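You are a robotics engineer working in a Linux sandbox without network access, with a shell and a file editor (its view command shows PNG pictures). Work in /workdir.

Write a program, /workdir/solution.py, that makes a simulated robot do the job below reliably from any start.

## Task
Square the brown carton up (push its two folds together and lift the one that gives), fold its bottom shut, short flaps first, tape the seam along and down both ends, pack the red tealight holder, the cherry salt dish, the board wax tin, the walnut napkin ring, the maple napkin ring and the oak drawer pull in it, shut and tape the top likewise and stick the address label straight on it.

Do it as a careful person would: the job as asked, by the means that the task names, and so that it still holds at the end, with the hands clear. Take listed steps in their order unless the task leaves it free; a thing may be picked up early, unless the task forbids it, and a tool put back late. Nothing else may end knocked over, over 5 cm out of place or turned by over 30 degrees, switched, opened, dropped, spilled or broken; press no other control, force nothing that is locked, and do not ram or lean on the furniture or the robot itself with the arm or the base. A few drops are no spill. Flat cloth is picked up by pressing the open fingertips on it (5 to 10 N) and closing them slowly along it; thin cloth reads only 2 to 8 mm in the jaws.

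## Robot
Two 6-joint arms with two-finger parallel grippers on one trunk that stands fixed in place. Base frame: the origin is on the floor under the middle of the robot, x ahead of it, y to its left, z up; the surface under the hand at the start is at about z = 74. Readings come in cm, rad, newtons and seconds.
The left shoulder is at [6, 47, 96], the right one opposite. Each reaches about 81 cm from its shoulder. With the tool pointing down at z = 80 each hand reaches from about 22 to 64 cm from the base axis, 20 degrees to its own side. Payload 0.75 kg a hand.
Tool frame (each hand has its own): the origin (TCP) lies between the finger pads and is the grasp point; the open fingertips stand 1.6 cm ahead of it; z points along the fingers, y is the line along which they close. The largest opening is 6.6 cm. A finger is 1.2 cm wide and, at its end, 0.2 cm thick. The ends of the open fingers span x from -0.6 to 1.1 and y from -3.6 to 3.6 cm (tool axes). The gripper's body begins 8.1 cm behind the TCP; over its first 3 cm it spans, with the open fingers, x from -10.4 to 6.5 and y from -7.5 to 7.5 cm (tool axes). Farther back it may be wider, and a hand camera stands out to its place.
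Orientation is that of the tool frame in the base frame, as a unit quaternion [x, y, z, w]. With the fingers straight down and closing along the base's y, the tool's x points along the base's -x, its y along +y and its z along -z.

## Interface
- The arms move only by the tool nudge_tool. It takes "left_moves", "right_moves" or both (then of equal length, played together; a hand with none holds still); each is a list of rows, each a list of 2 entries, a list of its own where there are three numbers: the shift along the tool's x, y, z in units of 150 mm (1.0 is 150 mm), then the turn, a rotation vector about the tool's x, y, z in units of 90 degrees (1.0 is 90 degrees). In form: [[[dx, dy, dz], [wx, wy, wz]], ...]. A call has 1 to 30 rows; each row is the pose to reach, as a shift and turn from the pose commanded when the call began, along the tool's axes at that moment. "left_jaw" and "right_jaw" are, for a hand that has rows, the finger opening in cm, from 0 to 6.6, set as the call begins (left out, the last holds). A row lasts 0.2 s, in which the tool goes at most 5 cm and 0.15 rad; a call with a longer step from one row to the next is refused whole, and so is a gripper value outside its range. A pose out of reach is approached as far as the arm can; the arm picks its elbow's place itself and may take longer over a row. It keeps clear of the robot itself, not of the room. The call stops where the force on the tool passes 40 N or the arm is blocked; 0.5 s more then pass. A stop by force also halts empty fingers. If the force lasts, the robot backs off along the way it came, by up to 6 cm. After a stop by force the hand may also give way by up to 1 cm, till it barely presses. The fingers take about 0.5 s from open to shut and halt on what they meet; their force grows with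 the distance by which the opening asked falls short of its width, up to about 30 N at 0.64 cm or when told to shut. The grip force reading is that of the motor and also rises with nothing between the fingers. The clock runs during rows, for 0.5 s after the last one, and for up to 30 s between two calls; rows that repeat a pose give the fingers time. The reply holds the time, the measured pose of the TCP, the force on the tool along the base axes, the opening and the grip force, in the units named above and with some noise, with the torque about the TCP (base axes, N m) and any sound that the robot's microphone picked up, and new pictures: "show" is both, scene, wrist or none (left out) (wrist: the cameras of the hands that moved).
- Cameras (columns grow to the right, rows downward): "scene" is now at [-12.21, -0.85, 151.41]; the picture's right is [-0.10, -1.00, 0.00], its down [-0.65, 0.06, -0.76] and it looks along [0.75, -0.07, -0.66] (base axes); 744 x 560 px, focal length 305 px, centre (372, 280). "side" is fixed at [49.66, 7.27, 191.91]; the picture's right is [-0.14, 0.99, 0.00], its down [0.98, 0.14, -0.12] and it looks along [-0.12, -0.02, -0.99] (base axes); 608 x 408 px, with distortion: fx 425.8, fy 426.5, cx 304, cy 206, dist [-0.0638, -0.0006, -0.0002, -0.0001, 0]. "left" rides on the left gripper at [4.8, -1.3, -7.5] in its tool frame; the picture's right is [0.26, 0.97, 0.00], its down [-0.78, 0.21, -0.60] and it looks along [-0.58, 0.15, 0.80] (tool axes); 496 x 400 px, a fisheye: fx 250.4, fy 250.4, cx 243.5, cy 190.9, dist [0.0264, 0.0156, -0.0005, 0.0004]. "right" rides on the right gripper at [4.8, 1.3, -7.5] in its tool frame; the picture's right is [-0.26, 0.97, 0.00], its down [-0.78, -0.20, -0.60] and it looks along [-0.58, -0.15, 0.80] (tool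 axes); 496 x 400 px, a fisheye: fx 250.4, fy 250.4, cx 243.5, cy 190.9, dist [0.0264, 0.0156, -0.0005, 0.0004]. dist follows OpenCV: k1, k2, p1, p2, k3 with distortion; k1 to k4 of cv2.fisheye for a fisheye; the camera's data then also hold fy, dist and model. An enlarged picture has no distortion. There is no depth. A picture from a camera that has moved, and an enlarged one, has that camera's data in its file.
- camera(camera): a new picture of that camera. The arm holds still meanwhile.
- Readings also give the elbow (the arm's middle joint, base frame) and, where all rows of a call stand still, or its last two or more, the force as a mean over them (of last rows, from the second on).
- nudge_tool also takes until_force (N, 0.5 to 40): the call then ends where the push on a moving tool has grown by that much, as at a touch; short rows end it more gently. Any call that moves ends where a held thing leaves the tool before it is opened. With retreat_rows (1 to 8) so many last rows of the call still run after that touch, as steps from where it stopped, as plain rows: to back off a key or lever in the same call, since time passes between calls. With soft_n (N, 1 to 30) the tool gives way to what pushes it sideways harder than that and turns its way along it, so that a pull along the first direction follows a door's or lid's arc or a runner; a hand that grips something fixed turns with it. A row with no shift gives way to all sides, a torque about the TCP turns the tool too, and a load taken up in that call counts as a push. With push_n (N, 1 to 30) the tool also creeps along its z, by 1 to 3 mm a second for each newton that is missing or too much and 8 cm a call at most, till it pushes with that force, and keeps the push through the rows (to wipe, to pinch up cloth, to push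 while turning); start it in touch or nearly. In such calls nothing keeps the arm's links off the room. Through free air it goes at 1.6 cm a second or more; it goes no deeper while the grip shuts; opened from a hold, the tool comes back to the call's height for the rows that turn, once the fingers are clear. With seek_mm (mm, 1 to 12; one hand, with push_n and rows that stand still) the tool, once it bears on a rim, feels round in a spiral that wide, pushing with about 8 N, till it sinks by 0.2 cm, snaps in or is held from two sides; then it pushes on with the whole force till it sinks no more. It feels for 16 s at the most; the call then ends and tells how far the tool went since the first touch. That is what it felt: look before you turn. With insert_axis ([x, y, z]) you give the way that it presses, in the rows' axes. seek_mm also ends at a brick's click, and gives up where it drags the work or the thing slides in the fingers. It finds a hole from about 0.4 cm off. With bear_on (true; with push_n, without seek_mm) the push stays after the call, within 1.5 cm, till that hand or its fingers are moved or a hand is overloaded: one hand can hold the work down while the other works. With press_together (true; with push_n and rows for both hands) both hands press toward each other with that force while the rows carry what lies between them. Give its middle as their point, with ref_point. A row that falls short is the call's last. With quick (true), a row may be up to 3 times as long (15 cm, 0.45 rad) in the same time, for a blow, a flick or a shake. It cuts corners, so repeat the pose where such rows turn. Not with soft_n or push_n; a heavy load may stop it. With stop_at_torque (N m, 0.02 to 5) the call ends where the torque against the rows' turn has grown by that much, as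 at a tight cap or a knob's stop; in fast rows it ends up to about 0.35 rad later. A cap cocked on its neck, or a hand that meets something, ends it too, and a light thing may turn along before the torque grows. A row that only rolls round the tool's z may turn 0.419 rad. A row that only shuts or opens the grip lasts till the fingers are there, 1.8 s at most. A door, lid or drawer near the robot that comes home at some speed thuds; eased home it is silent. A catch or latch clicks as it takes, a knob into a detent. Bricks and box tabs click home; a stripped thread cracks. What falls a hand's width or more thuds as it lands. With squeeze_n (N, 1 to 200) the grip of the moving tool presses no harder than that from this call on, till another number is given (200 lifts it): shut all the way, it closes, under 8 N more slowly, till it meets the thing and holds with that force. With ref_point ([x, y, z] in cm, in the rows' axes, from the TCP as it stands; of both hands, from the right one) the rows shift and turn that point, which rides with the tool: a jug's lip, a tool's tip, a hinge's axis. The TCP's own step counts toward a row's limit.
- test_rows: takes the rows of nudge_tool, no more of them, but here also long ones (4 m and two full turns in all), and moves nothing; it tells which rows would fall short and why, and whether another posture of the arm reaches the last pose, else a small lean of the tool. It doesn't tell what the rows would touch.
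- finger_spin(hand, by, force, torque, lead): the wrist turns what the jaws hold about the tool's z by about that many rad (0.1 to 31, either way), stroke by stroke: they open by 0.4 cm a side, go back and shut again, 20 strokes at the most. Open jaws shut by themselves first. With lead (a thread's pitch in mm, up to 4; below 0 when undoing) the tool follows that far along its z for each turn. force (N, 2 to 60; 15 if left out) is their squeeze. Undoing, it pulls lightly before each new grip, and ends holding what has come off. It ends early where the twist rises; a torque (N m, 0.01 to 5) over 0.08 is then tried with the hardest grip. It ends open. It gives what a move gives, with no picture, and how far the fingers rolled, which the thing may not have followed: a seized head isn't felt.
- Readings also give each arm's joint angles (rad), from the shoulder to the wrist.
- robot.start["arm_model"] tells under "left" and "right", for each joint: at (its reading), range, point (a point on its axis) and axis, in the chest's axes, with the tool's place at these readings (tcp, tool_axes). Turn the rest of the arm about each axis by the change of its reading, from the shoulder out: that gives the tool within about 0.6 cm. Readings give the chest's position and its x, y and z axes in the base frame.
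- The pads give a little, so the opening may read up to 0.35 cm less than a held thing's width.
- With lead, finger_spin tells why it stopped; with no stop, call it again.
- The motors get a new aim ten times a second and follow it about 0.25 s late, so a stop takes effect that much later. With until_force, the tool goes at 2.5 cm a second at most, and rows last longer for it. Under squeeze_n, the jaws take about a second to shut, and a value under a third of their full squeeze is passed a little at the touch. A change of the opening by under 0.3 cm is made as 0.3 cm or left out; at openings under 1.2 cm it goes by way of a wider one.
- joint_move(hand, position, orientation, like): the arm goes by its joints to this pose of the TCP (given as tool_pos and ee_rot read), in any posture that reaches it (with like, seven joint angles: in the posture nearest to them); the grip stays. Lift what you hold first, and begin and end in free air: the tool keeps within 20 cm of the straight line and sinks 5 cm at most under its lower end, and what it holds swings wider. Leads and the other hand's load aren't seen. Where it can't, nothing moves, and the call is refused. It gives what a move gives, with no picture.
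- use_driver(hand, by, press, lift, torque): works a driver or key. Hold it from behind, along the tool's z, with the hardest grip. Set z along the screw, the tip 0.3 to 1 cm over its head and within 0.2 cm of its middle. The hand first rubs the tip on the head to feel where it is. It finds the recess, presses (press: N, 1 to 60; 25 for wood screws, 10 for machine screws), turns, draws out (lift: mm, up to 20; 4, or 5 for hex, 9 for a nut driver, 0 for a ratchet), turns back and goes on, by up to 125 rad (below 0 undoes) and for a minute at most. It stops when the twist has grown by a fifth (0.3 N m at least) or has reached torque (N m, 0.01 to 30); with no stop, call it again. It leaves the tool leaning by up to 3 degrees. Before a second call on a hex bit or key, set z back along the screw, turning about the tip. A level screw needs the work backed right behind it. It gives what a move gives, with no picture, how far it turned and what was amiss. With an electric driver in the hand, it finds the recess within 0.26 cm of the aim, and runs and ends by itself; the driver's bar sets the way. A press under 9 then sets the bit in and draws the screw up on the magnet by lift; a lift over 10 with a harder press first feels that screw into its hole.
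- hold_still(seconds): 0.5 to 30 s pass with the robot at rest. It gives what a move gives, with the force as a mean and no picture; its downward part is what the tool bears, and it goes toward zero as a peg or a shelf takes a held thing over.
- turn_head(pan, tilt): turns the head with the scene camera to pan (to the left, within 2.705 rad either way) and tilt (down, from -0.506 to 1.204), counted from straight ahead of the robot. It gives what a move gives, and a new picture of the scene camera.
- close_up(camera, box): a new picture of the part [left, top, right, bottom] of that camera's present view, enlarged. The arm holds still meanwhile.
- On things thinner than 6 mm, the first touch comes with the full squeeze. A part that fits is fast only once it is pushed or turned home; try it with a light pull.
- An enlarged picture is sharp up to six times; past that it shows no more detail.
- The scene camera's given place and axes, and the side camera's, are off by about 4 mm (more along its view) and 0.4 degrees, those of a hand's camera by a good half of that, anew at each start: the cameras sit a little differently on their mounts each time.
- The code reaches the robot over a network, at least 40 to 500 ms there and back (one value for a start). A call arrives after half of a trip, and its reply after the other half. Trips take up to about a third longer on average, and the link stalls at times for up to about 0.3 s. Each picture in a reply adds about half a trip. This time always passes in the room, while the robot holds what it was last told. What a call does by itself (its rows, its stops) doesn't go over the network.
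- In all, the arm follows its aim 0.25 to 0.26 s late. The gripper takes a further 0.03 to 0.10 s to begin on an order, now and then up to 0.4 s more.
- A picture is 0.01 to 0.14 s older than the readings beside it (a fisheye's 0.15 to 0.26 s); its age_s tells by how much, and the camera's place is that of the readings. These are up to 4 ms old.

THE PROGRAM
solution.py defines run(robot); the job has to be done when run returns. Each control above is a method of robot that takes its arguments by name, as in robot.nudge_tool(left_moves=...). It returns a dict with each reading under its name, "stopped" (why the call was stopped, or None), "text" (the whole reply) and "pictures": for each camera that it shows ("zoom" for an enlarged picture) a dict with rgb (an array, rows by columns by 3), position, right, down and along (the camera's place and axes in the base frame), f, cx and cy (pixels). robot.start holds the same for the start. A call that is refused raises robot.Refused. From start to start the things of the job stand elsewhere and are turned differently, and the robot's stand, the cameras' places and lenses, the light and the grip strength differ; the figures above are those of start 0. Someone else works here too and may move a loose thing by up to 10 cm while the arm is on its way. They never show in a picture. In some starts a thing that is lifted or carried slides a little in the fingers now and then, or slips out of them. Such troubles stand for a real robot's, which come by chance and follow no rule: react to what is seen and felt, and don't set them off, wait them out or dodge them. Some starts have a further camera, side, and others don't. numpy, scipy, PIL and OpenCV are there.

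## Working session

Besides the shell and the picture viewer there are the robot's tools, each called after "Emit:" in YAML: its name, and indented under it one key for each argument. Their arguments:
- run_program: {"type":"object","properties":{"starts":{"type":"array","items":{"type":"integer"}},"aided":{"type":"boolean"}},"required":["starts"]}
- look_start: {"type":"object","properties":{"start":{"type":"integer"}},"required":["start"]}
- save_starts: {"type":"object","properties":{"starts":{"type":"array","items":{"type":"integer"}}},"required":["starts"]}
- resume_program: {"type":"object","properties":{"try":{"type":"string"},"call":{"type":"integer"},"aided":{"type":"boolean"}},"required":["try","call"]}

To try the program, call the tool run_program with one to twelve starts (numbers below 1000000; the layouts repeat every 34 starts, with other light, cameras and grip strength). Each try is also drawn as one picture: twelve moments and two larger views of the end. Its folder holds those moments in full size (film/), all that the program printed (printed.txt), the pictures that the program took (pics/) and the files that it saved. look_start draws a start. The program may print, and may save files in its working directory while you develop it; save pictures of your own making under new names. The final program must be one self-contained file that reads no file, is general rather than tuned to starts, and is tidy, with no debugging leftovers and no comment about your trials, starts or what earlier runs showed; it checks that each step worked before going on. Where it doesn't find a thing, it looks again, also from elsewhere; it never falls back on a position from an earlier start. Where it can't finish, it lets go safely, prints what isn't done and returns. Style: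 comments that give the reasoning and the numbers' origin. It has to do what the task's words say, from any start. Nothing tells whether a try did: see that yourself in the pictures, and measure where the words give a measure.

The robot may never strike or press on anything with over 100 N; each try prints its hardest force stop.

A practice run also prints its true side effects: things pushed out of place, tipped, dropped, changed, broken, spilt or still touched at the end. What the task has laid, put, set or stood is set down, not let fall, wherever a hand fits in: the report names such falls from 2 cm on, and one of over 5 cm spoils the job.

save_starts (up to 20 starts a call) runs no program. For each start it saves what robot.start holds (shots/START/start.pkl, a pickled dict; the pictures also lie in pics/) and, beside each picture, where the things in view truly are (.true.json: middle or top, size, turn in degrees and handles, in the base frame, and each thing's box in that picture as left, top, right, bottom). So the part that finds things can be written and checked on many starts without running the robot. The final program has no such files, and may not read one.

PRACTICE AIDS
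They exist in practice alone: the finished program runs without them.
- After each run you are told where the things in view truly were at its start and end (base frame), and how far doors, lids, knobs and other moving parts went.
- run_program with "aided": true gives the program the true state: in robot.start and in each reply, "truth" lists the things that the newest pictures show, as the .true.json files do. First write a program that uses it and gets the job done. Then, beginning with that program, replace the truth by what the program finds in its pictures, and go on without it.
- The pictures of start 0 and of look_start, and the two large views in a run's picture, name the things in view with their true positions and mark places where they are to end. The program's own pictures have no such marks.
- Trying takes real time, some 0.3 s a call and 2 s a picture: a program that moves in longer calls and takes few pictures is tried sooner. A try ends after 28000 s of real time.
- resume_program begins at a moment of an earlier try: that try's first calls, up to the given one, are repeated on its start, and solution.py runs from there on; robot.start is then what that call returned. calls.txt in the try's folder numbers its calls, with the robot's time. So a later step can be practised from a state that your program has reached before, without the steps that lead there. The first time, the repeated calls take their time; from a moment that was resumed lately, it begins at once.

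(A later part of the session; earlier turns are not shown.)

Emit:
run_program:
  starts: [37,39,41,42,44,45,48,50]
  aided: true

```text
start 37: the program ran to its end; ended at 310 s after 169 calls; force stops 0; side effects: order holder was dropped, not set down; order dish was dropped, not set down; order wax was dropped, not set down; order ring walnut was dropped, not set down; order ring maple was dropped, not set down; order knob was dropped, not set down; picture: runs/094_start37/film.png
truly, at the start (base frame, cm): brown carton middle [33.4, 4.9, 74.2], turned -77.0 degrees; red tealight holder middle [37.6, 45.4, 76.9], turned -5.0 degrees; brown carton inside top [29.0, 3.9, 82.3], turned -77.0 degrees; cherry salt dish middle [44.7, 27.3, 76.7], turned -5.0 degrees; board wax tin middle [46.4, 44.6, 76.3], turned -5.0 degrees; walnut napkin ring middle [36.0, 28.1, 76.7], turned -5.0 degrees; maple napkin ring middle [45.5, 36.0, 76.7], turned -5.0 degrees; oak drawer pull middle [36.8, 36.8, 76.9], turned -5.0 degrees; address label middle [45.7, -47.4, 81.5], turned -115.0 degrees; order board middle [41.2, 36.4, 74.6], turned -5.0 degrees; brown carton back bottom flap middle [28.1, -12.8, 75.1], turned to 0.0 degrees (shut 90.0, open 0.0); brown carton front bottom flap middle [24.5, 2.8, 74.2], turned to 0.0 degrees (shut 90.0, open 0.0); brown carton left bottom flap middle [24.2, 5.8, 74.8], turned to 0.0 degrees (shut 90.0, open 0.0); brown carton back wall middle [37.0, -10.7, 75.1], turned to 178.0 degrees (shut 90.0, open 0.0); brown carton left wall middle [32.7, 7.8, 74.8], turned to 2.0 degrees (shut 90.0, open 0.0); brown carton back top flap middle [45.9, -8.6, 75.1], turned to 0.0 degrees (shut 90.0, open 0.0)
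truly, at the end (base frame, cm): brown carton middle [33.4, 4.9, 74.2], turned -77.0 degrees; red tealight holder middle [22.2, 31.4, 76.6], turned -9.0 degrees; brown carton inside top [29.0, 3.9, 82.3], turned -77.0 degrees; cherry salt dish middle [42.5, 17.3, 76.1], turned -42.0 degrees; board wax tin middle [46.7, 43.7, 76.3], turned 32.0 degrees; walnut napkin ring middle [37.2, 21.2, 76.3], turned 124.0 degrees; maple napkin ring middle [47.9, 34.2, 77.6], turned 48.0 degrees; oak drawer pull middle [33.9, 29.2, 76.9], turned 9.0 degrees; address label middle [45.7, -47.4, 81.5], turned -115.0 degrees; red tape gun middle [35.7, -29.9, 76.9], turned 5.0 degrees; order board middle [41.2, 36.4, 74.6], turned -5.0 degrees; label feeder middle [48.7, -48.8, 77.7], turned -115.0 degrees; brown carton right bottom flap middle [29.1, -15.6, 74.5], turned to -0.0 degrees (shut 90.0, open 0.0); brown carton back bottom flap middle [28.1, -12.8, 75.1], turned to 0.0 degrees (shut 90.0, open 0.0)
truly, parts that move: brown carton back bottom flap turns from 90 (shut) to 0 (open) degrees: 0 at the start, 0 to 0 on the way, 0 at the end; brown carton front bottom flap turns from 90 (shut) to 0 (open) degrees: 0 at the start, 0 to 0 on the way, 0 at the end; brown carton left bottom flap turns from 90 (shut) to 0 (open) degrees: 0 at the start, 0 to 0 on the way, 0 at the end; brown carton back wall turns from 90 (shut) to 0 (open) degrees: 178 at the start, 178 to 178 on the way, 178 at the end; brown carton left wall turns from 90 (shut) to 0 (open) degrees: 2 at the start, 2 to 2 on the way, 2 at the end; brown carton back top flap turns from 90 (shut) to 0 (open) degrees: 0 at the start, 0 to 0 on the way, 0 at the end; brown carton left top flap turns from 90 (shut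) to 0 (open) degrees: 0 at the start, 0 to 0.4 on the way, 0.4 at the end; brown carton front top flap turns from 90 (shut) to 0 (open) degrees: 0 at the start, 0 to 0 on the way, -0 at the end
The carton is packed, taped and labelled.

start 39: the program ran to its end; ended at 355 s after 203 calls; force stops 0; side effects: order holder was dropped, not set down; order dish was dropped, not set down; order wax was dropped, not set down; order ring maple was dropped, not set down; order knob was dropped, not set down; red tealight holder was let fall 13 cm into its place; picture: runs/094_start39/film.png
truly, at the start (base frame, cm): brown carton middle [42.3, 10.5, 74.2], turned -74.0 degrees; red tealight holder middle [46.3, 31.6, 76.9], turned 86.0 degrees; brown carton inside top [38.1, 9.3, 82.3], turned -74.0 degrees; cherry salt dish middle [64.3, 39.0, 76.7], turned 86.0 degrees; board wax tin middle [47.0, 40.4, 76.3], turned 86.0 degrees; walnut napkin ring middle [63.6, 30.3, 76.7], turned 86.0 degrees; maple napkin ring middle [55.6, 39.7, 76.7], turned 86.0 degrees; oak drawer pull middle [55.0, 30.9, 76.9], turned 86.0 degrees; address label middle [51.6, -45.1, 81.5], turned -105.0 degrees; brown carton back bottom flap middle [38.0, -7.4, 75.1], turned to 0.0 degrees (shut 90.0, open 0.0); brown carton front bottom flap middle [33.6, 8.0, 74.2], turned to 0.0 degrees (shut 90.0, open 0.0); brown carton left bottom flap middle [33.1, 11.0, 74.8], turned to 0.0 degrees (shut 90.0, open 0.0); brown carton back wall middle [46.8, -4.8, 75.1], turned to 178.0 degrees (shut 90.0, open 0.0); order board middle [55.3, 35.3, 74.6], turned 86.0 degrees; brown carton left wall middle [41.5, 13.4, 74.8], turned to 2.0 degrees (shut 90.0, open 0.0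); brown carton left top flap middle [49.9, 15.9, 74.8], turned to 0.0 degrees (shut 90.0, open 0.0)
truly, at the end (base frame, cm): brown carton middle [42.3, 10.5, 74.2], turned -74.0 degrees; red tealight holder middle [46.9, 31.3, 76.9], turned 118.0 degrees; brown carton inside top [38.1, 9.3, 82.3], turned -74.0 degrees; cherry salt dish middle [63.5, 39.0, 76.7], turned 158.0 degrees; board wax tin middle [47.0, 41.4, 76.3], turned 125.0 degrees; walnut napkin ring middle [62.4, 32.4, 76.7], turned 92.0 degrees; maple napkin ring middle [64.4, 56.2, 75.5], turned 105.0 degrees; oak drawer pull middle [57.1, 32.9, 77.1], turned -83.0 degrees; address label middle [51.6, -45.1, 81.5], turned -105.0 degrees; label feeder middle [54.7, -46.0, 77.7], turned -105.0 degrees; red tape gun middle [50.0, -27.2, 76.9], turned -5.0 degrees; order board middle [55.3, 35.3, 74.6], turned 86.0 degrees; brown carton left bottom flap middle [33.1, 11.0, 74.8], turned to 0.0 degrees (shut 90.0, open 0.0)
truly, parts that move: brown carton back bottom flap turns from 90 (shut) to 0 (open) degrees: 0 at the start, 0 to 0 on the way, 0 at the end; brown carton front bottom flap turns from 90 (shut) to 0 (open) degrees: 0 at the start, 0 to 0 on the way, 0 at the end; brown carton left bottom flap turns from 90 (shut) to 0 (open) degrees: 0 at the start, 0 to 0 on the way, 0 at the end; brown carton back wall turns from 90 (shut) to 0 (open) degrees: 178 at the start, 178 to 178 on the way, 178 at the end; brown carton left wall turns from 90 (shut) to 0 (open) degrees: 2 at the start, 2 to 2 on the way, 2 at the end; brown carton left top flap turns from 90 (shut) to 0 (open) degrees: 0 at the start, 0 to 0 on the way, 0 at the end; brown carton front top flap turns from 90 (shut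) to 0 (open) degrees: 0 at the start, 0 to 0 on the way, 0 at the end; brown carton back top flap turns from 90 (shut) to 0 (open) degrees: 0 at the start, 0 to 0 on the way, 0 at the end
The carton is packed, taped and labelled.

start 41: the program ran to its end; ended at 377 s after 193 calls; force stops 0; side effects: order ring maple on the floor; order ring walnut was dropped, not set down; order holder was dropped, not set down; order dish was dropped, not set down; order wax was dropped, not set down; order knob was dropped, not set down; picture: runs/094_start41/film.png
truly, at the start (base frame, cm): brown carton middle [45.9, 5.2, 74.2], turned -92.0 degrees; red tealight holder middle [58.1, 25.1, 76.9], turned 170.0 degrees; brown carton inside top [41.4, 5.4, 82.3], turned -92.0 degrees; cherry salt dish middle [52.5, 43.8, 76.7], turned 170.0 degrees; board wax tin middle [49.4, 26.7, 76.3], turned 170.0 degrees; walnut napkin ring middle [61.2, 42.2, 76.7], turned 170.0 degrees; maple napkin ring middle [51.0, 35.2, 76.7], turned 170.0 degrees; oak drawer pull middle [59.6, 33.7, 76.9], turned 170.0 degrees; address label middle [47.3, -46.3, 81.5], turned -95.0 degrees; brown carton back bottom flap middle [36.3, -10.5, 75.1], turned to 0.0 degrees (shut 90.0, open 0.0); brown carton front bottom flap middle [36.8, 5.5, 74.2], turned to 0.0 degrees (shut 90.0, open 0.0); brown carton back wall middle [45.5, -10.8, 75.1], turned to 178.0 degrees (shut 90.0, open 0.0); brown carton left bottom flap middle [37.2, 8.5, 74.8], turned to 0.0 degrees (shut 90.0, open 0.0); brown carton left wall middle [46.0, 8.2, 74.8], turned to 2.0 degrees (shut 90.0, open 0.0); brown carton back top flap middle [54.6, -11.0, 75.1], turned to 0.0 degrees (shut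 90.0, open 0.0); brown carton front top flap middle [55.0, 5.0, 74.2], turned to 0.0 degrees (shut 90.0, open 0.0)
truly, at the end (base frame, cm): 
truly, parts that move: brown carton back bottom flap turns from 90 (shut) to 0 (open) degrees: 0 at the start, 0 to 0 on the way, 0 at the end; brown carton front bottom flap turns from 90 (shut) to 0 (open) degrees: 0 at the start, 0 to 0 on the way, 0 at the end; brown carton back wall turns from 90 (shut) to 0 (open) degrees: 178 at the start, 178 to 178 on the way, 178 at the end; brown carton left bottom flap turns from 90 (shut) to 0 (open) degrees: 0 at the start, 0 to 0 on the way, 0 at the end; brown carton left wall turns from 90 (shut) to 0 (open) degrees: 2 at the start, 2 to 2 on the way, 2 at the end; brown carton back top flap turns from 90 (shut) to 0 (open) degrees: 0 at the start, 0 to 0 on the way, 0 at the end; brown carton front top flap turns from 90 (shut) to 0 (open) degrees: 0 at the start, 0 to 0 on the way, 0 at the end; brown carton left top flap turns from 90 (shut) to 0 (open) degrees: 0 at the start, 0 to 0 on the way, 0 at the end
The carton is packed, taped and labelled.

start 42: the program ran to its end; ended at 380 s after 221 calls; force stops 0; side effects: order ring maple on the floor; order knob was dropped, not set down; order holder was dropped, not set down; order dish was dropped, not set down; order wax was dropped, not set down; order ring walnut was dropped, not set down; picture: runs/094_start42/film.png
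truly, at the start (base frame, cm): red tealight holder middle [44.8, 30.5, 76.9], turned 137.0 degrees; brown carton inside top [44.9, 9.8, 82.3], turned -88.0 degrees; cherry salt dish middle [50.1, 49.3, 76.7], turned 137.0 degrees; board wax tin middle [38.4, 36.5, 76.3], turned 137.0 degrees; walnut napkin ring middle [56.6, 43.3, 76.7], turned 137.0 degrees; maple napkin ring middle [44.2, 42.9, 76.7], turned 137.0 degrees; oak drawer pull middle [50.7, 36.9, 76.9], turned 137.0 degrees; address label middle [60.2, -42.4, 81.5], turned -100.0 degrees; brown carton back bottom flap middle [40.8, -6.4, 75.1], turned to 0.0 degrees (shut 90.0, open 0.0); brown carton front bottom flap middle [40.2, 9.6, 74.2], turned to 0.0 degrees (shut 90.0, open 0.0); brown carton left bottom flap middle [40.5, 12.7, 74.8], turned to 0.0 degrees (shut 90.0, open 0.0); brown carton back wall middle [49.9, -6.0, 75.1], turned to 178.0 degrees (shut 90.0, open 0.0); brown carton left wall middle [49.2, 13.0, 74.8], turned to 2.0 degrees (shut 90.0, open 0.0); order board middle [47.5, 39.9, 74.6], turned 137.0 degrees; brown carton back top flap middle [59.0, -5.7, 75.1], turned to 0.0 degrees (shut 90.0, open 0.0); brown carton front top flap middle [58.5, 10.3, 74.2], turned to 0.0 degrees (shut 90.0, open 0.0)
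truly, at the end (base frame, cm): 
truly, parts that move: brown carton back bottom flap turns from 90 (shut) to 0 (open) degrees: 0 at the start, 0 to 0 on the way, 0 at the end; brown carton front bottom flap turns from 90 (shut) to 0 (open) degrees: 0 at the start, 0 to 0 on the way, 0 at the end; brown carton left bottom flap turns from 90 (shut) to 0 (open) degrees: 0 at the start, 0 to 0 on the way, -0 at the end; brown carton back wall turns from 90 (shut) to 0 (open) degrees: 178 at the start, 178 to 178 on the way, 178 at the end; brown carton left wall turns from 90 (shut) to 0 (open) degrees: 2 at the start, 2 to 2 on the way, 2 at the end; brown carton back top flap turns from 90 (shut) to 0 (open) degrees: 0 at the start, 0 to 0 on the way, 0 at the end; brown carton front top flap turns from 90 (shut) to 0 (open) degrees: 0 at the start, 0 to 0 on the way, 0 at the end; brown carton left top flap turns from 90 (shut) to 0 (open) degrees: 0 at the start, 0 to 0 on the way, -0 at the end
The carton is packed, taped and labelled.

start 44: the program ran to its end; ended at 321 s after 171 calls; force stops 0; side effects: order ring walnut on the floor; order ring walnut was dropped, not set down; order holder was dropped, not set down; order dish was dropped, not set down; order wax was dropped, not set down; order knob was dropped, not set down; picture: runs/094_start44/film.png
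truly, at the start (base frame, cm): red tealight holder middle [60.0, 30.0, 76.9], turned -144.0 degrees; brown carton inside top [41.8, 6.4, 82.3], turned -105.0 degrees; cherry salt dish middle [42.7, 39.0, 76.7], turned -144.0 degrees; board wax tin middle [52.9, 24.9, 76.3], turned -144.0 degrees; walnut napkin ring middle [49.8, 44.1, 76.7], turned -144.0 degrees; maple napkin ring middle [47.8, 31.9, 76.7], turned -144.0 degrees; oak drawer pull middle [54.9, 37.1, 76.9], turned -144.0 degrees; address label middle [44.9, -47.7, 81.5], turned -124.0 degrees; brown carton back bottom flap middle [33.1, -7.8, 75.1], turned to 0.0 degrees (shut 90.0, open 0.0); brown carton back wall middle [42.0, -10.2, 75.1], turned to 178.0 degrees (shut 90.0, open 0.0); brown carton front bottom flap middle [37.3, 7.6, 74.2], turned to 0.0 degrees (shut 90.0, open 0.0); brown carton left bottom flap middle [38.4, 10.4, 74.8], turned to 0.0 degrees (shut 90.0, open 0.0); brown carton left wall middle [46.9, 8.2, 74.8], turned to 2.0 degrees (shut 90.0, open 0.0); brown carton back top flap middle [50.8, -12.6, 75.1], turned to 0.0 degrees (shut 90.0, open 0.0); brown carton front top flap middle [54.9, 2.9, 74.2], turned to 0.0 degrees (shut 90.0, open 0.0); brown carton left top flap middle [55.3, 5.9, 74.8], turned to 0.0 degrees (shut 90.0, open 0.0)
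truly, at the end (base frame, cm): red tealight holder middle [59.6, 32.7, 77.8], turned 49.0 degrees; brown carton inside top [41.8, 6.4, 82.3], turned -105.0 degrees; cherry salt dish middle [38.1, 35.7, 76.3], turned -101.0 degrees; board wax tin middle [56.5, 18.1, 76.7], turned -157.0 degrees; walnut napkin ring middle [-270.2, 149.8, 2.4], turned 110.0 degrees; maple napkin ring middle [54.1, 30.2, 76.7], turned -139.0 degrees; oak drawer pull middle [62.6, 57.4, 75.7], turned -110.0 degrees; address label middle [44.9, -47.7, 81.5], turned -124.0 degrees; label feeder middle [47.7, -49.6, 77.7], turned -124.0 degrees; red tape gun middle [44.6, -29.3, 76.9], turned -8.0 degrees; order board middle [51.4, 34.5, 74.6], turned -144.0 degrees
truly, parts that move: brown carton back bottom flap turns from 90 (shut) to 0 (open) degrees: 0 at the start, 0 to 0 on the way, 0 at the end; brown carton back wall turns from 90 (shut) to 0 (open) degrees: 178 at the start, 178 to 178 on the way, 178 at the end; brown carton front bottom flap turns from 90 (shut) to 0 (open) degrees: 0 at the start, 0 to 0 on the way, 0 at the end; brown carton left bottom flap turns from 90 (shut) to 0 (open) degrees: 0 at the start, 0 to 0 on the way, 0 at the end; brown carton left wall turns from 90 (shut) to 0 (open) degrees: 2 at the start, 2 to 2 on the way, 2 at the end; brown carton back top flap turns from 90 (shut) to 0 (open) degrees: 0 at the start, 0 to 0 on the way, 0 at the end; brown carton front top flap turns from 90 (shut) to 0 (open) degrees: 0 at the start, 0 to 0 on the way, 0 at the end; brown carton left top flap turns from 90 (shut) to 0 (open) degrees: 0 at the start, 0 to 0 on the way, 0 at the end
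The carton is packed, taped and labelled.

start 45: the program ran to its end; ended at 429 s after 214 calls; force stops 0; side effects: order holder was dropped, not set down; order dish was dropped, not set down; order wax was dropped, not set down; order ring walnut was dropped, not set down; order knob was dropped, not set down; red tealight holder was let fall 9 cm into its place; picture: runs/094_start45/film.png
truly, at the start (base frame, cm): brown carton middle [47.0, 6.0, 74.2], turned -89.0 degrees; red tealight holder middle [49.2, 26.8, 76.9], turned 123.0 degrees; brown carton inside top [42.5, 5.9, 82.3], turned -89.0 degrees; cherry salt dish middle [59.0, 43.7, 76.7], turned 123.0 degrees; board wax tin middle [44.4, 34.2, 76.3], turned 123.0 degrees; walnut napkin ring middle [63.8, 36.3, 76.7], turned 123.0 degrees; maple napkin ring middle [51.7, 38.9, 76.7], turned 123.0 degrees; oak drawer pull middle [56.5, 31.5, 76.9], turned 123.0 degrees; address label middle [43.1, -50.2, 81.5], turned -58.0 degrees; brown carton front bottom flap middle [37.9, 5.9, 74.2], turned to 0.0 degrees (shut 90.0, open 0.0); brown carton left bottom flap middle [38.2, 8.9, 74.8], turned to 0.0 degrees (shut 90.0, open 0.0); brown carton back bottom flap middle [38.1, -10.1, 75.1], turned to 0.0 degrees (shut 90.0, open 0.0); brown carton left wall middle [47.0, 9.0, 74.8], turned to 2.0 degrees (shut 90.0, open 0.0); brown carton back wall middle [47.2, -10.0, 75.1], turned to 178.0 degrees (shut 90.0, open 0.0); order board middle [54.1, 35.2, 74.6], turned 123.0 degrees; brown carton left top flap middle [55.7, 9.1, 74.8], turned to 0.0 degrees (shut 90.0, open 0.0)
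truly, at the end (base frame, cm): 
truly, parts that move: brown carton front bottom flap turns from 90 (shut) to 0 (open) degrees: 0 at the start, 0 to 0 on the way, 0 at the end; brown carton left bottom flap turns from 90 (shut) to 0 (open) degrees: 0 at the start, 0 to 0 on the way, 0 at the end; brown carton back bottom flap turns from 90 (shut) to 0 (open) degrees: 0 at the start, 0 to 0 on the way, 0 at the end; brown carton left wall turns from 90 (shut) to 0 (open) degrees: 2 at the start, 2 to 2 on the way, 2 at the end; brown carton back wall turns from 90 (shut) to 0 (open) degrees: 178 at the start, 178 to 178 on the way, 178 at the end; brown carton left top flap turns from 90 (shut) to 0 (open) degrees: 0 at the start, 0 to 0 on the way, 0 at the end; brown carton front top flap turns from 90 (shut) to 0 (open) degrees: 0 at the start, 0 to 0 on the way, 0 at the end; brown carton right bottom flap turns from 90 (shut) to 0 (open) degrees: -0 at the start, -0 to -0 on the way, -0 at the end
The carton is packed, taped and labelled.

start 48: the program ran to its end; ended at 413 s after 228 calls; force stops 0; side effects: order holder was dropped, not set down; order dish was dropped, not set down; order wax was dropped, not set down; order ring walnut was dropped, not set down; order ring maple was dropped, not set down; order knob was dropped, not set down; picture: runs/094_start48/film.png
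truly, at the start (base frame, cm): brown carton middle [42.0, 11.0, 74.2], turned -90.0 degrees; red tealight holder middle [38.1, 33.2, 76.9], turned 108.0 degrees; brown carton inside top [37.5, 11.0, 82.3], turned -90.0 degrees; cherry salt dish middle [51.9, 47.0, 76.7], turned 108.0 degrees; board wax tin middle [35.4, 41.6, 76.3], turned 108.0 degrees; walnut napkin ring middle [54.6, 38.6, 76.7], turned 108.0 degrees; maple napkin ring middle [43.6, 44.3, 76.7], turned 108.0 degrees; oak drawer pull middle [46.4, 35.9, 76.9], turned 108.0 degrees; address label middle [49.7, -41.0, 81.5], turned -90.0 degrees; brown carton back bottom flap middle [32.9, -5.0, 75.1], turned to 0.0 degrees (shut 90.0, open 0.0); brown carton front bottom flap middle [32.9, 11.0, 74.2], turned to 0.0 degrees (shut 90.0, open 0.0); brown carton left bottom flap middle [33.3, 14.0, 74.8], turned to 0.0 degrees (shut 90.0, open 0.0); brown carton back wall middle [42.0, -5.0, 75.1], turned to 178.0 degrees (shut 90.0, open 0.0); brown carton left wall middle [42.0, 14.0, 74.8], turned to 2.0 degrees (shut 90.0, open 0.0); brown carton back top flap middle [51.1, -5.0, 75.1], turned to 0.0 degrees (shut 90.0, open 0.0); brown carton front top flap middle [51.1, 11.0, 74.2], turned to 0.0 degrees (shut 90.0, open 0.0)
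truly, at the end (base frame, cm): 
truly, parts that move: brown carton back bottom flap turns from 90 (shut) to 0 (open) degrees: 0 at the start, 0 to 0 on the way, 0 at the end; brown carton front bottom flap turns from 90 (shut) to 0 (open) degrees: 0 at the start, 0 to 0 on the way, 0 at the end; brown carton left bottom flap turns from 90 (shut) to 0 (open) degrees: 0 at the start, 0 to 0 on the way, 0 at the end; brown carton back wall turns from 90 (shut) to 0 (open) degrees: 178 at the start, 178 to 178 on the way, 178 at the end; brown carton left wall turns from 90 (shut) to 0 (open) degrees: 2 at the start, 2 to 2 on the way, 2 at the end; brown carton back top flap turns from 90 (shut) to 0 (open) degrees: 0 at the start, 0 to 0 on the way, 0 at the end; brown carton front top flap turns from 90 (shut) to 0 (open) degrees: 0 at the start, 0 to 0 on the way, 0 at the end; brown carton left top flap turns from 90 (shut) to 0 (open) degrees: 0 at the start, 0 to 0 on the way, 0 at the end
The carton is packed, taped and labelled.

start 50: the program ran to its end; ended at 299 s after 184 calls; force stops 0; side effects: order holder was dropped, not set down; order ring maple was dropped, not set down; order wax was dropped, not set down; order ring walnut was dropped, not set down; order knob was dropped, not set down; red tealight holder was let fall 13 cm into its place; picture: runs/094_start50/film.png
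truly, at the start (base frame, cm): brown carton middle [39.7, 9.1, 74.2], turned -97.0 degrees; red tealight holder middle [64.2, 29.6, 76.9], turned -167.0 degrees; brown carton inside top [35.3, 9.6, 82.3], turned -97.0 degrees; cherry salt dish middle [51.8, 44.6, 76.7], turned -167.0 degrees; board wax tin middle [55.7, 27.6, 76.3], turned -167.0 degrees; walnut napkin ring middle [60.3, 46.6, 76.7], turned -167.0 degrees; maple napkin ring middle [53.7, 36.1, 76.7], turned -167.0 degrees; oak drawer pull middle [62.3, 38.1, 76.9], turned -167.0 degrees; address label middle [45.1, -48.4, 81.5], turned -125.0 degrees; brown carton back bottom flap middle [28.7, -5.7, 75.1], turned to 0.0 degrees (shut 90.0, open 0.0); brown carton back wall middle [37.8, -6.8, 75.1], turned to 178.0 degrees (shut 90.0, open 0.0); brown carton front bottom flap middle [30.7, 10.2, 74.2], turned to 0.0 degrees (shut 90.0, open 0.0); brown carton left bottom flap middle [31.4, 13.2, 74.8], turned to 0.0 degrees (shut 90.0, open 0.0); brown carton left wall middle [40.1, 12.1, 74.8], turned to 2.0 degrees (shut 90.0, open 0.0); brown carton back top flap middle [46.8, -7.9, 75.1], turned to 0.0 degrees (shut 90.0, open 0.0); brown carton front top flap middle [48.8, 8.0, 74.2], turned to 0.0 degrees (shut 90.0, open 0.0)
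truly, at the end (base frame, cm): brown carton middle [39.7, 9.1, 74.2], turned -97.0 degrees; red tealight holder middle [63.8, 27.0, 77.8], turned -164.0 degrees; brown carton inside top [35.3, 9.6, 82.3], turned -97.0 degrees; cherry salt dish middle [57.8, 40.9, 76.7], turned -151.0 degrees; board wax tin middle [54.6, 30.3, 76.3], turned -155.0 degrees; walnut napkin ring middle [79.4, 54.8, 75.5], turned -127.0 degrees; maple napkin ring middle [37.5, 63.8, 76.4], turned 111.0 degrees; oak drawer pull middle [62.4, 32.1, 76.9], turned -176.0 degrees; address label middle [45.1, -48.4, 81.5], turned -125.0 degrees; label feeder middle [47.8, -50.2, 77.7], turned -125.0 degrees; red tape gun middle [41.8, -31.1, 76.9], turned 0.0 degrees; brown carton left bottom flap middle [31.4, 13.2, 74.8], turned to 0.0 degrees (shut 90.0, open 0.0); order board middle [58.0, 37.1, 74.6], turned -167.0 degrees
truly, parts that move: brown carton back bottom flap turns from 90 (shut) to 0 (open) degrees: 0 at the start, 0 to 0 on the way, 0 at the end; brown carton back wall turns from 90 (shut) to 0 (open) degrees: 178 at the start, 178 to 178 on the way, 178 at the end; brown carton front bottom flap turns from 90 (shut) to 0 (open) degrees: 0 at the start, 0 to 0 on the way, 0 at the end; brown carton left bottom flap turns from 90 (shut) to 0 (open) degrees: 0 at the start, 0 to 0 on the way, 0 at the end; brown carton left wall turns from 90 (shut) to 0 (open) degrees: 2 at the start, 2 to 2 on the way, 2 at the end; brown carton back top flap turns from 90 (shut) to 0 (open) degrees: 0 at the start, 0 to 0 on the way, 0 at the end; brown carton front top flap turns from 90 (shut) to 0 (open) degrees: 0 at the start, 0 to 0 on the way, 0 at the end; brown carton left top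 flap turns from 90 (shut) to 0 (open) degrees: 0 at the start, 0 to 0 on the way, 0 at the end
The carton is packed, taped and labelled.
```

```bash
cd /workdir; grep -h DROP runs/094_*/log.txt; ls dev/p; wc -l dev/p/*.py; cat dev/p/mk
```

```text
DROP red tealight holder h 12 tilt 4 -> (0, [75.2, 78.6], np.float64(5.0))
DROP cherry salt dish h 16 tilt 8 -> (0, [75.2, 78.2], np.float64(1.0))
DROP board wax tin h 15 tilt 2 -> (180, [75.2, 77.5], np.float64(0.9))
DROP walnut napkin ring h 12 tilt 4 -> (92, [74.6, 80.4], np.float64(3.2))
DROP maple napkin ring h 17 tilt 10 -> (90, [74.3, 80.9], np.float64(2.1))
DROP oak drawer pull h 12 tilt 10 -> (180, [75.2, 78.7], np.float64(8.3))
DROP red tealight holder h 15 tilt 23 -> (90, [74.0, 79.2], np.float64(17.8))
DROP cherry salt dish h 10 tilt 5 -> (0, [75.2, 78.2], np.float64(0.7))
DROP cherry salt dish h 15 tilt 28 -> (168, [73.8, 78.3], np.float64(11.3))
DROP red tealight holder h 16 tilt 1 -> (0, [75.2, 78.6], np.float64(2.6))
DROP cherry salt dish h 15 tilt 11 -> (0, [75.2, 78.2], np.float64(1.2))
DROP board wax tin h 11 tilt 2 -> (180, [75.2, 77.5], np.float64(0.8))
DROP maple napkin ring h 11 tilt 14 -> (180, [74.0, 77.0], np.float64(13.6))
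DROP oak drawer pull h 15 tilt 5 -> (78, [73.9, 80.4], np.float64(8.5))
DROP red tealight holder h 10 tilt 24 -> (0, [75.2, 78.6], np.float64(3.2))
DROP cherry salt dish h 16 tilt 12 -> (0, [75.2, 78.2], np.float64(0.4))
DROP maple napkin ring h 10 tilt 22 -> (0, [74.0, 77.0], np.float64(11.8))
DROP red tealight holder h 9 tilt 1 -> (0, [75.2, 78.6], np.float64(0.8))
DROP cherry salt dish h 13 tilt 34 -> (0, [75.2, 78.2], np.float64(1.4))
DROP maple napkin ring h 14 tilt 21 -> (0, [74.0, 77.0], np.float64(6.9))
DROP red tealight holder h 10 tilt 14 -> (0, [75.2, 78.6], np.float64(1.4))
DROP cherry salt dish h 17 tilt 9 -> (0, [75.2, 78.2], np.float64(1.0))
DROP board wax tin h 13 tilt 6 -> (0, [75.2, 77.5], np.float64(3.2))
DROP walnut napkin ring h 16 tilt 10 -> (90, [73.1, 79.6], np.float64(35.4))
DROP maple napkin ring h 14 tilt 7 -> (90, [-1.0, 5.7], np.float64(334.3))
DROP oak drawer pull h 17 tilt 4 -> (145, [73.1, 79.3], np.float64(14.9))
DROP red tealight holder h 9 tilt 11 -> (0, [75.2, 78.6], np.float64(0.4))
DROP cherry salt dish h 11 tilt 26 -> (26, [82.9, 89.1], np.float64(0.7))
DROP board wax tin h 14 tilt 1 -> (0, [75.2, 77.5], np.float64(0.3))
DROP red tealight holder h 11 tilt 25 -> (0, [75.2, 78.6], np.float64(0.2))
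DROP board wax tin h 13 tilt 27 -> (0, [75.2, 77.5], np.float64(0.6))
DROP red tealight holder h 18 tilt 5 -> (0, [75.2, 78.6], np.float64(2.8))
DROP cherry salt dish h 13 tilt 3 -> (0, [75.2, 78.2], np.float64(0.7))
DROP board wax tin h 11 tilt 4 -> (84, [74.3, 81.5], np.float64(2.1))
DROP walnut napkin ring h 12 tilt 12 -> (0, [75.2, 78.2], np.float64(1.0))
DROP maple napkin ring h 11 tilt 5 -> (0, [75.2, 78.2], np.float64(0.2))
DROP oak drawer pull h 16 tilt 1 -> (180, [74.0, 77.5], np.float64(11.8))
DROP red tealight holder h 13 tilt 7 -> (0, [74.0, 77.4], np.float64(8.9))
DROP cherry salt dish h 18 tilt 20 -> (0, [75.2, 78.2], np.float64(1.7))
DROP walnut napkin ring h 11 tilt 15 -> (15, [84.1, 88.5], np.float64(0.4))
DROP maple napkin ring h 13 tilt 21 -> (0, [75.2, 78.2], np.float64(0.6))
DROP red tealight holder h 10 tilt 12 -> (0, [74.0, 77.4], np.float64(0.7))
DROP cherry salt dish h 14 tilt 1 -> (0, [75.2, 78.2], np.float64(0.6))
DROP maple napkin ring h 15 tilt 16 -> (0, [75.2, 78.2], np.float64(1.8))
DROP red tealight holder h 16 tilt 12 -> (90, [75.2, 80.4], np.float64(2.9))
DROP cherry salt dish h 12 tilt 2 -> (0, [75.2, 78.2], np.float64(1.3))
DROP board wax tin h 11 tilt 4 -> (84, [72.8, 80.6], np.float64(7.7))
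DROP walnut napkin ring h 13 tilt 3 -> (0, [75.2, 78.2], np.float64(0.6))
DROP oak drawer pull h 14 tilt 4 -> (180, [74.0, 77.5], np.float64(21.6))
DROP cherry salt dish h 16 tilt 13 -> (28, [73.2, 79.5], np.float64(4.6))
DROP walnut napkin ring h 9 tilt 18 -> (180, [74.0, 77.0], np.float64(13.1))
DROP walnut napkin ring h 14 tilt 28 -> (90, [-0.7, 5.4], np.float64(345.6))
DROP red tealight holder h 14 tilt 0 -> (0, [75.2, 78.6], np.float64(0.1))
DROP cherry salt dish h 14 tilt 2 -> (0, [75.2, 78.2], np.float64(1.1))
DROP board wax tin h 9 tilt 15 -> (0, [75.2, 77.5], np.float64(1.6))
DROP walnut napkin ring h 16 tilt 14 -> (0, [75.2, 78.2], np.float64(1.6))
DROP oak drawer pull h 14 tilt 1 -> (0, [75.2, 78.7], np.float64(0.3))
DROP red tealight holder h 13 tilt 11 -> (0, [75.2, 78.6], np.float64(7.0))
DROP cherry salt dish h 13 tilt 6 -> (0, [75.2, 78.2], np.float64(0.7))
DROP board wax tin h 14 tilt 4 -> (180, [75.2, 77.5], np.float64(3.3))
DROP walnut napkin ring h 15 tilt 17 -> (90, [74.4, 80.7], np.float64(3.5))
DROP oak drawer pull h 15 tilt 13 -> (78, [73.9, 80.4], np.float64(1.9))
DROP red tealight holder h 12 tilt 8 -> (0, [75.2, 78.6], np.float64(0.9))
DROP cherry salt dish h 10 tilt 1 -> (1, [82.9, 86.0], np.float64(0.0))
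DROP red tealight holder h 16 tilt 14 -> (180, [75.2, 78.6], np.float64(4.7))
DROP cherry salt dish h 12 tilt 13 -> (0, [75.2, 78.2], np.float64(0.7))
DROP board wax tin h 10 tilt 4 -> (4, [83.1, 85.8], np.float64(0.9))
DROP walnut napkin ring h 11 tilt 12 -> (0, [75.2, 78.2], np.float64(1.1))
DROP maple napkin ring h 13 tilt 7 -> (0, [75.2, 78.2], np.float64(1.1))
DROP oak drawer pull h 13 tilt 9 -> (0, [75.2, 78.7], np.float64(1.1))
DROP cherry salt dish h 17 tilt 6 -> (0, [75.2, 78.2], np.float64(1.1))
DROP walnut napkin ring h 15 tilt 6 -> (0, [75.2, 78.2], np.float64(1.9))
DROP cherry salt dish h 10 tilt 19 -> (0, [75.2, 78.2], np.float64(1.5))
DROP walnut napkin ring h 12 tilt 37 -> (0, [75.2, 78.2], np.float64(11.4))
DROP red tealight holder h 16 tilt 5 -> (90, [75.2, 80.4], np.float64(1.9))
DROP board wax tin h 15 tilt 6 -> (180, [75.2, 77.5], np.float64(2.8))
DROP walnut napkin ring h 10 tilt 12 -> (180, [74.0, 77.0], np.float64(10.8))
DROP maple napkin ring h 11 tilt 5 -> (0, [75.2, 78.2], np.float64(0.2))
DROP oak drawer pull h 9 tilt 9 -> (180, [75.2, 78.7], np.float64(6.0))
DROP walnut napkin ring h 16 tilt 1 -> (178, [87.5, 90.7], np.float64(0.2))
DROP maple napkin ring h 17 tilt 26 -> (0, [75.2, 78.2], np.float64(0.1))
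DROP walnut napkin ring h 10 tilt 39 -> (0, [74.0, 77.0], np.float64(11.7))
a_core.py
b_sight.py
c_things.py
d_bench.py
dev.py
e_square.py
f_turn.py
g_fold.py
h_gun.py
h_tape.py
i_pack.py
j_label.py
k_job.py
mk
x1.py
x10.py
x2.py
x3.py
x4.py
x5.py
x6.py
x7.py
x8.py
x9.py
   414 dev/p/a_core.py
   165 dev/p/b_sight.py
   411 dev/p/c_things.py
   288 dev/p/d_bench.py
   155 dev/p/dev.py
   281 dev/p/e_square.py
   165 dev/p/f_turn.py
   143 dev/p/g_fold.py
   255 dev/p/h_gun.py
   270 dev/p/h_tape.py
   122 dev/p/i_pack.py
   121 dev/p/j_label.py
    66 dev/p/k_job.py
    25 dev/p/x1.py
    24 dev/p/x10.py
     1 dev/p/x2.py
    29 dev/p/x3.py
    52 dev/p/x4.py
    34 dev/p/x5.py
    19 dev/p/x6.py
    31 dev/p/x7.py
     6 dev/p/x8.py
    19 dev/p/x9.py
  3096 total
#!/bin/bash
cd /workdir/dev/p; cat "$@" > /workdir/solution.py; date
```

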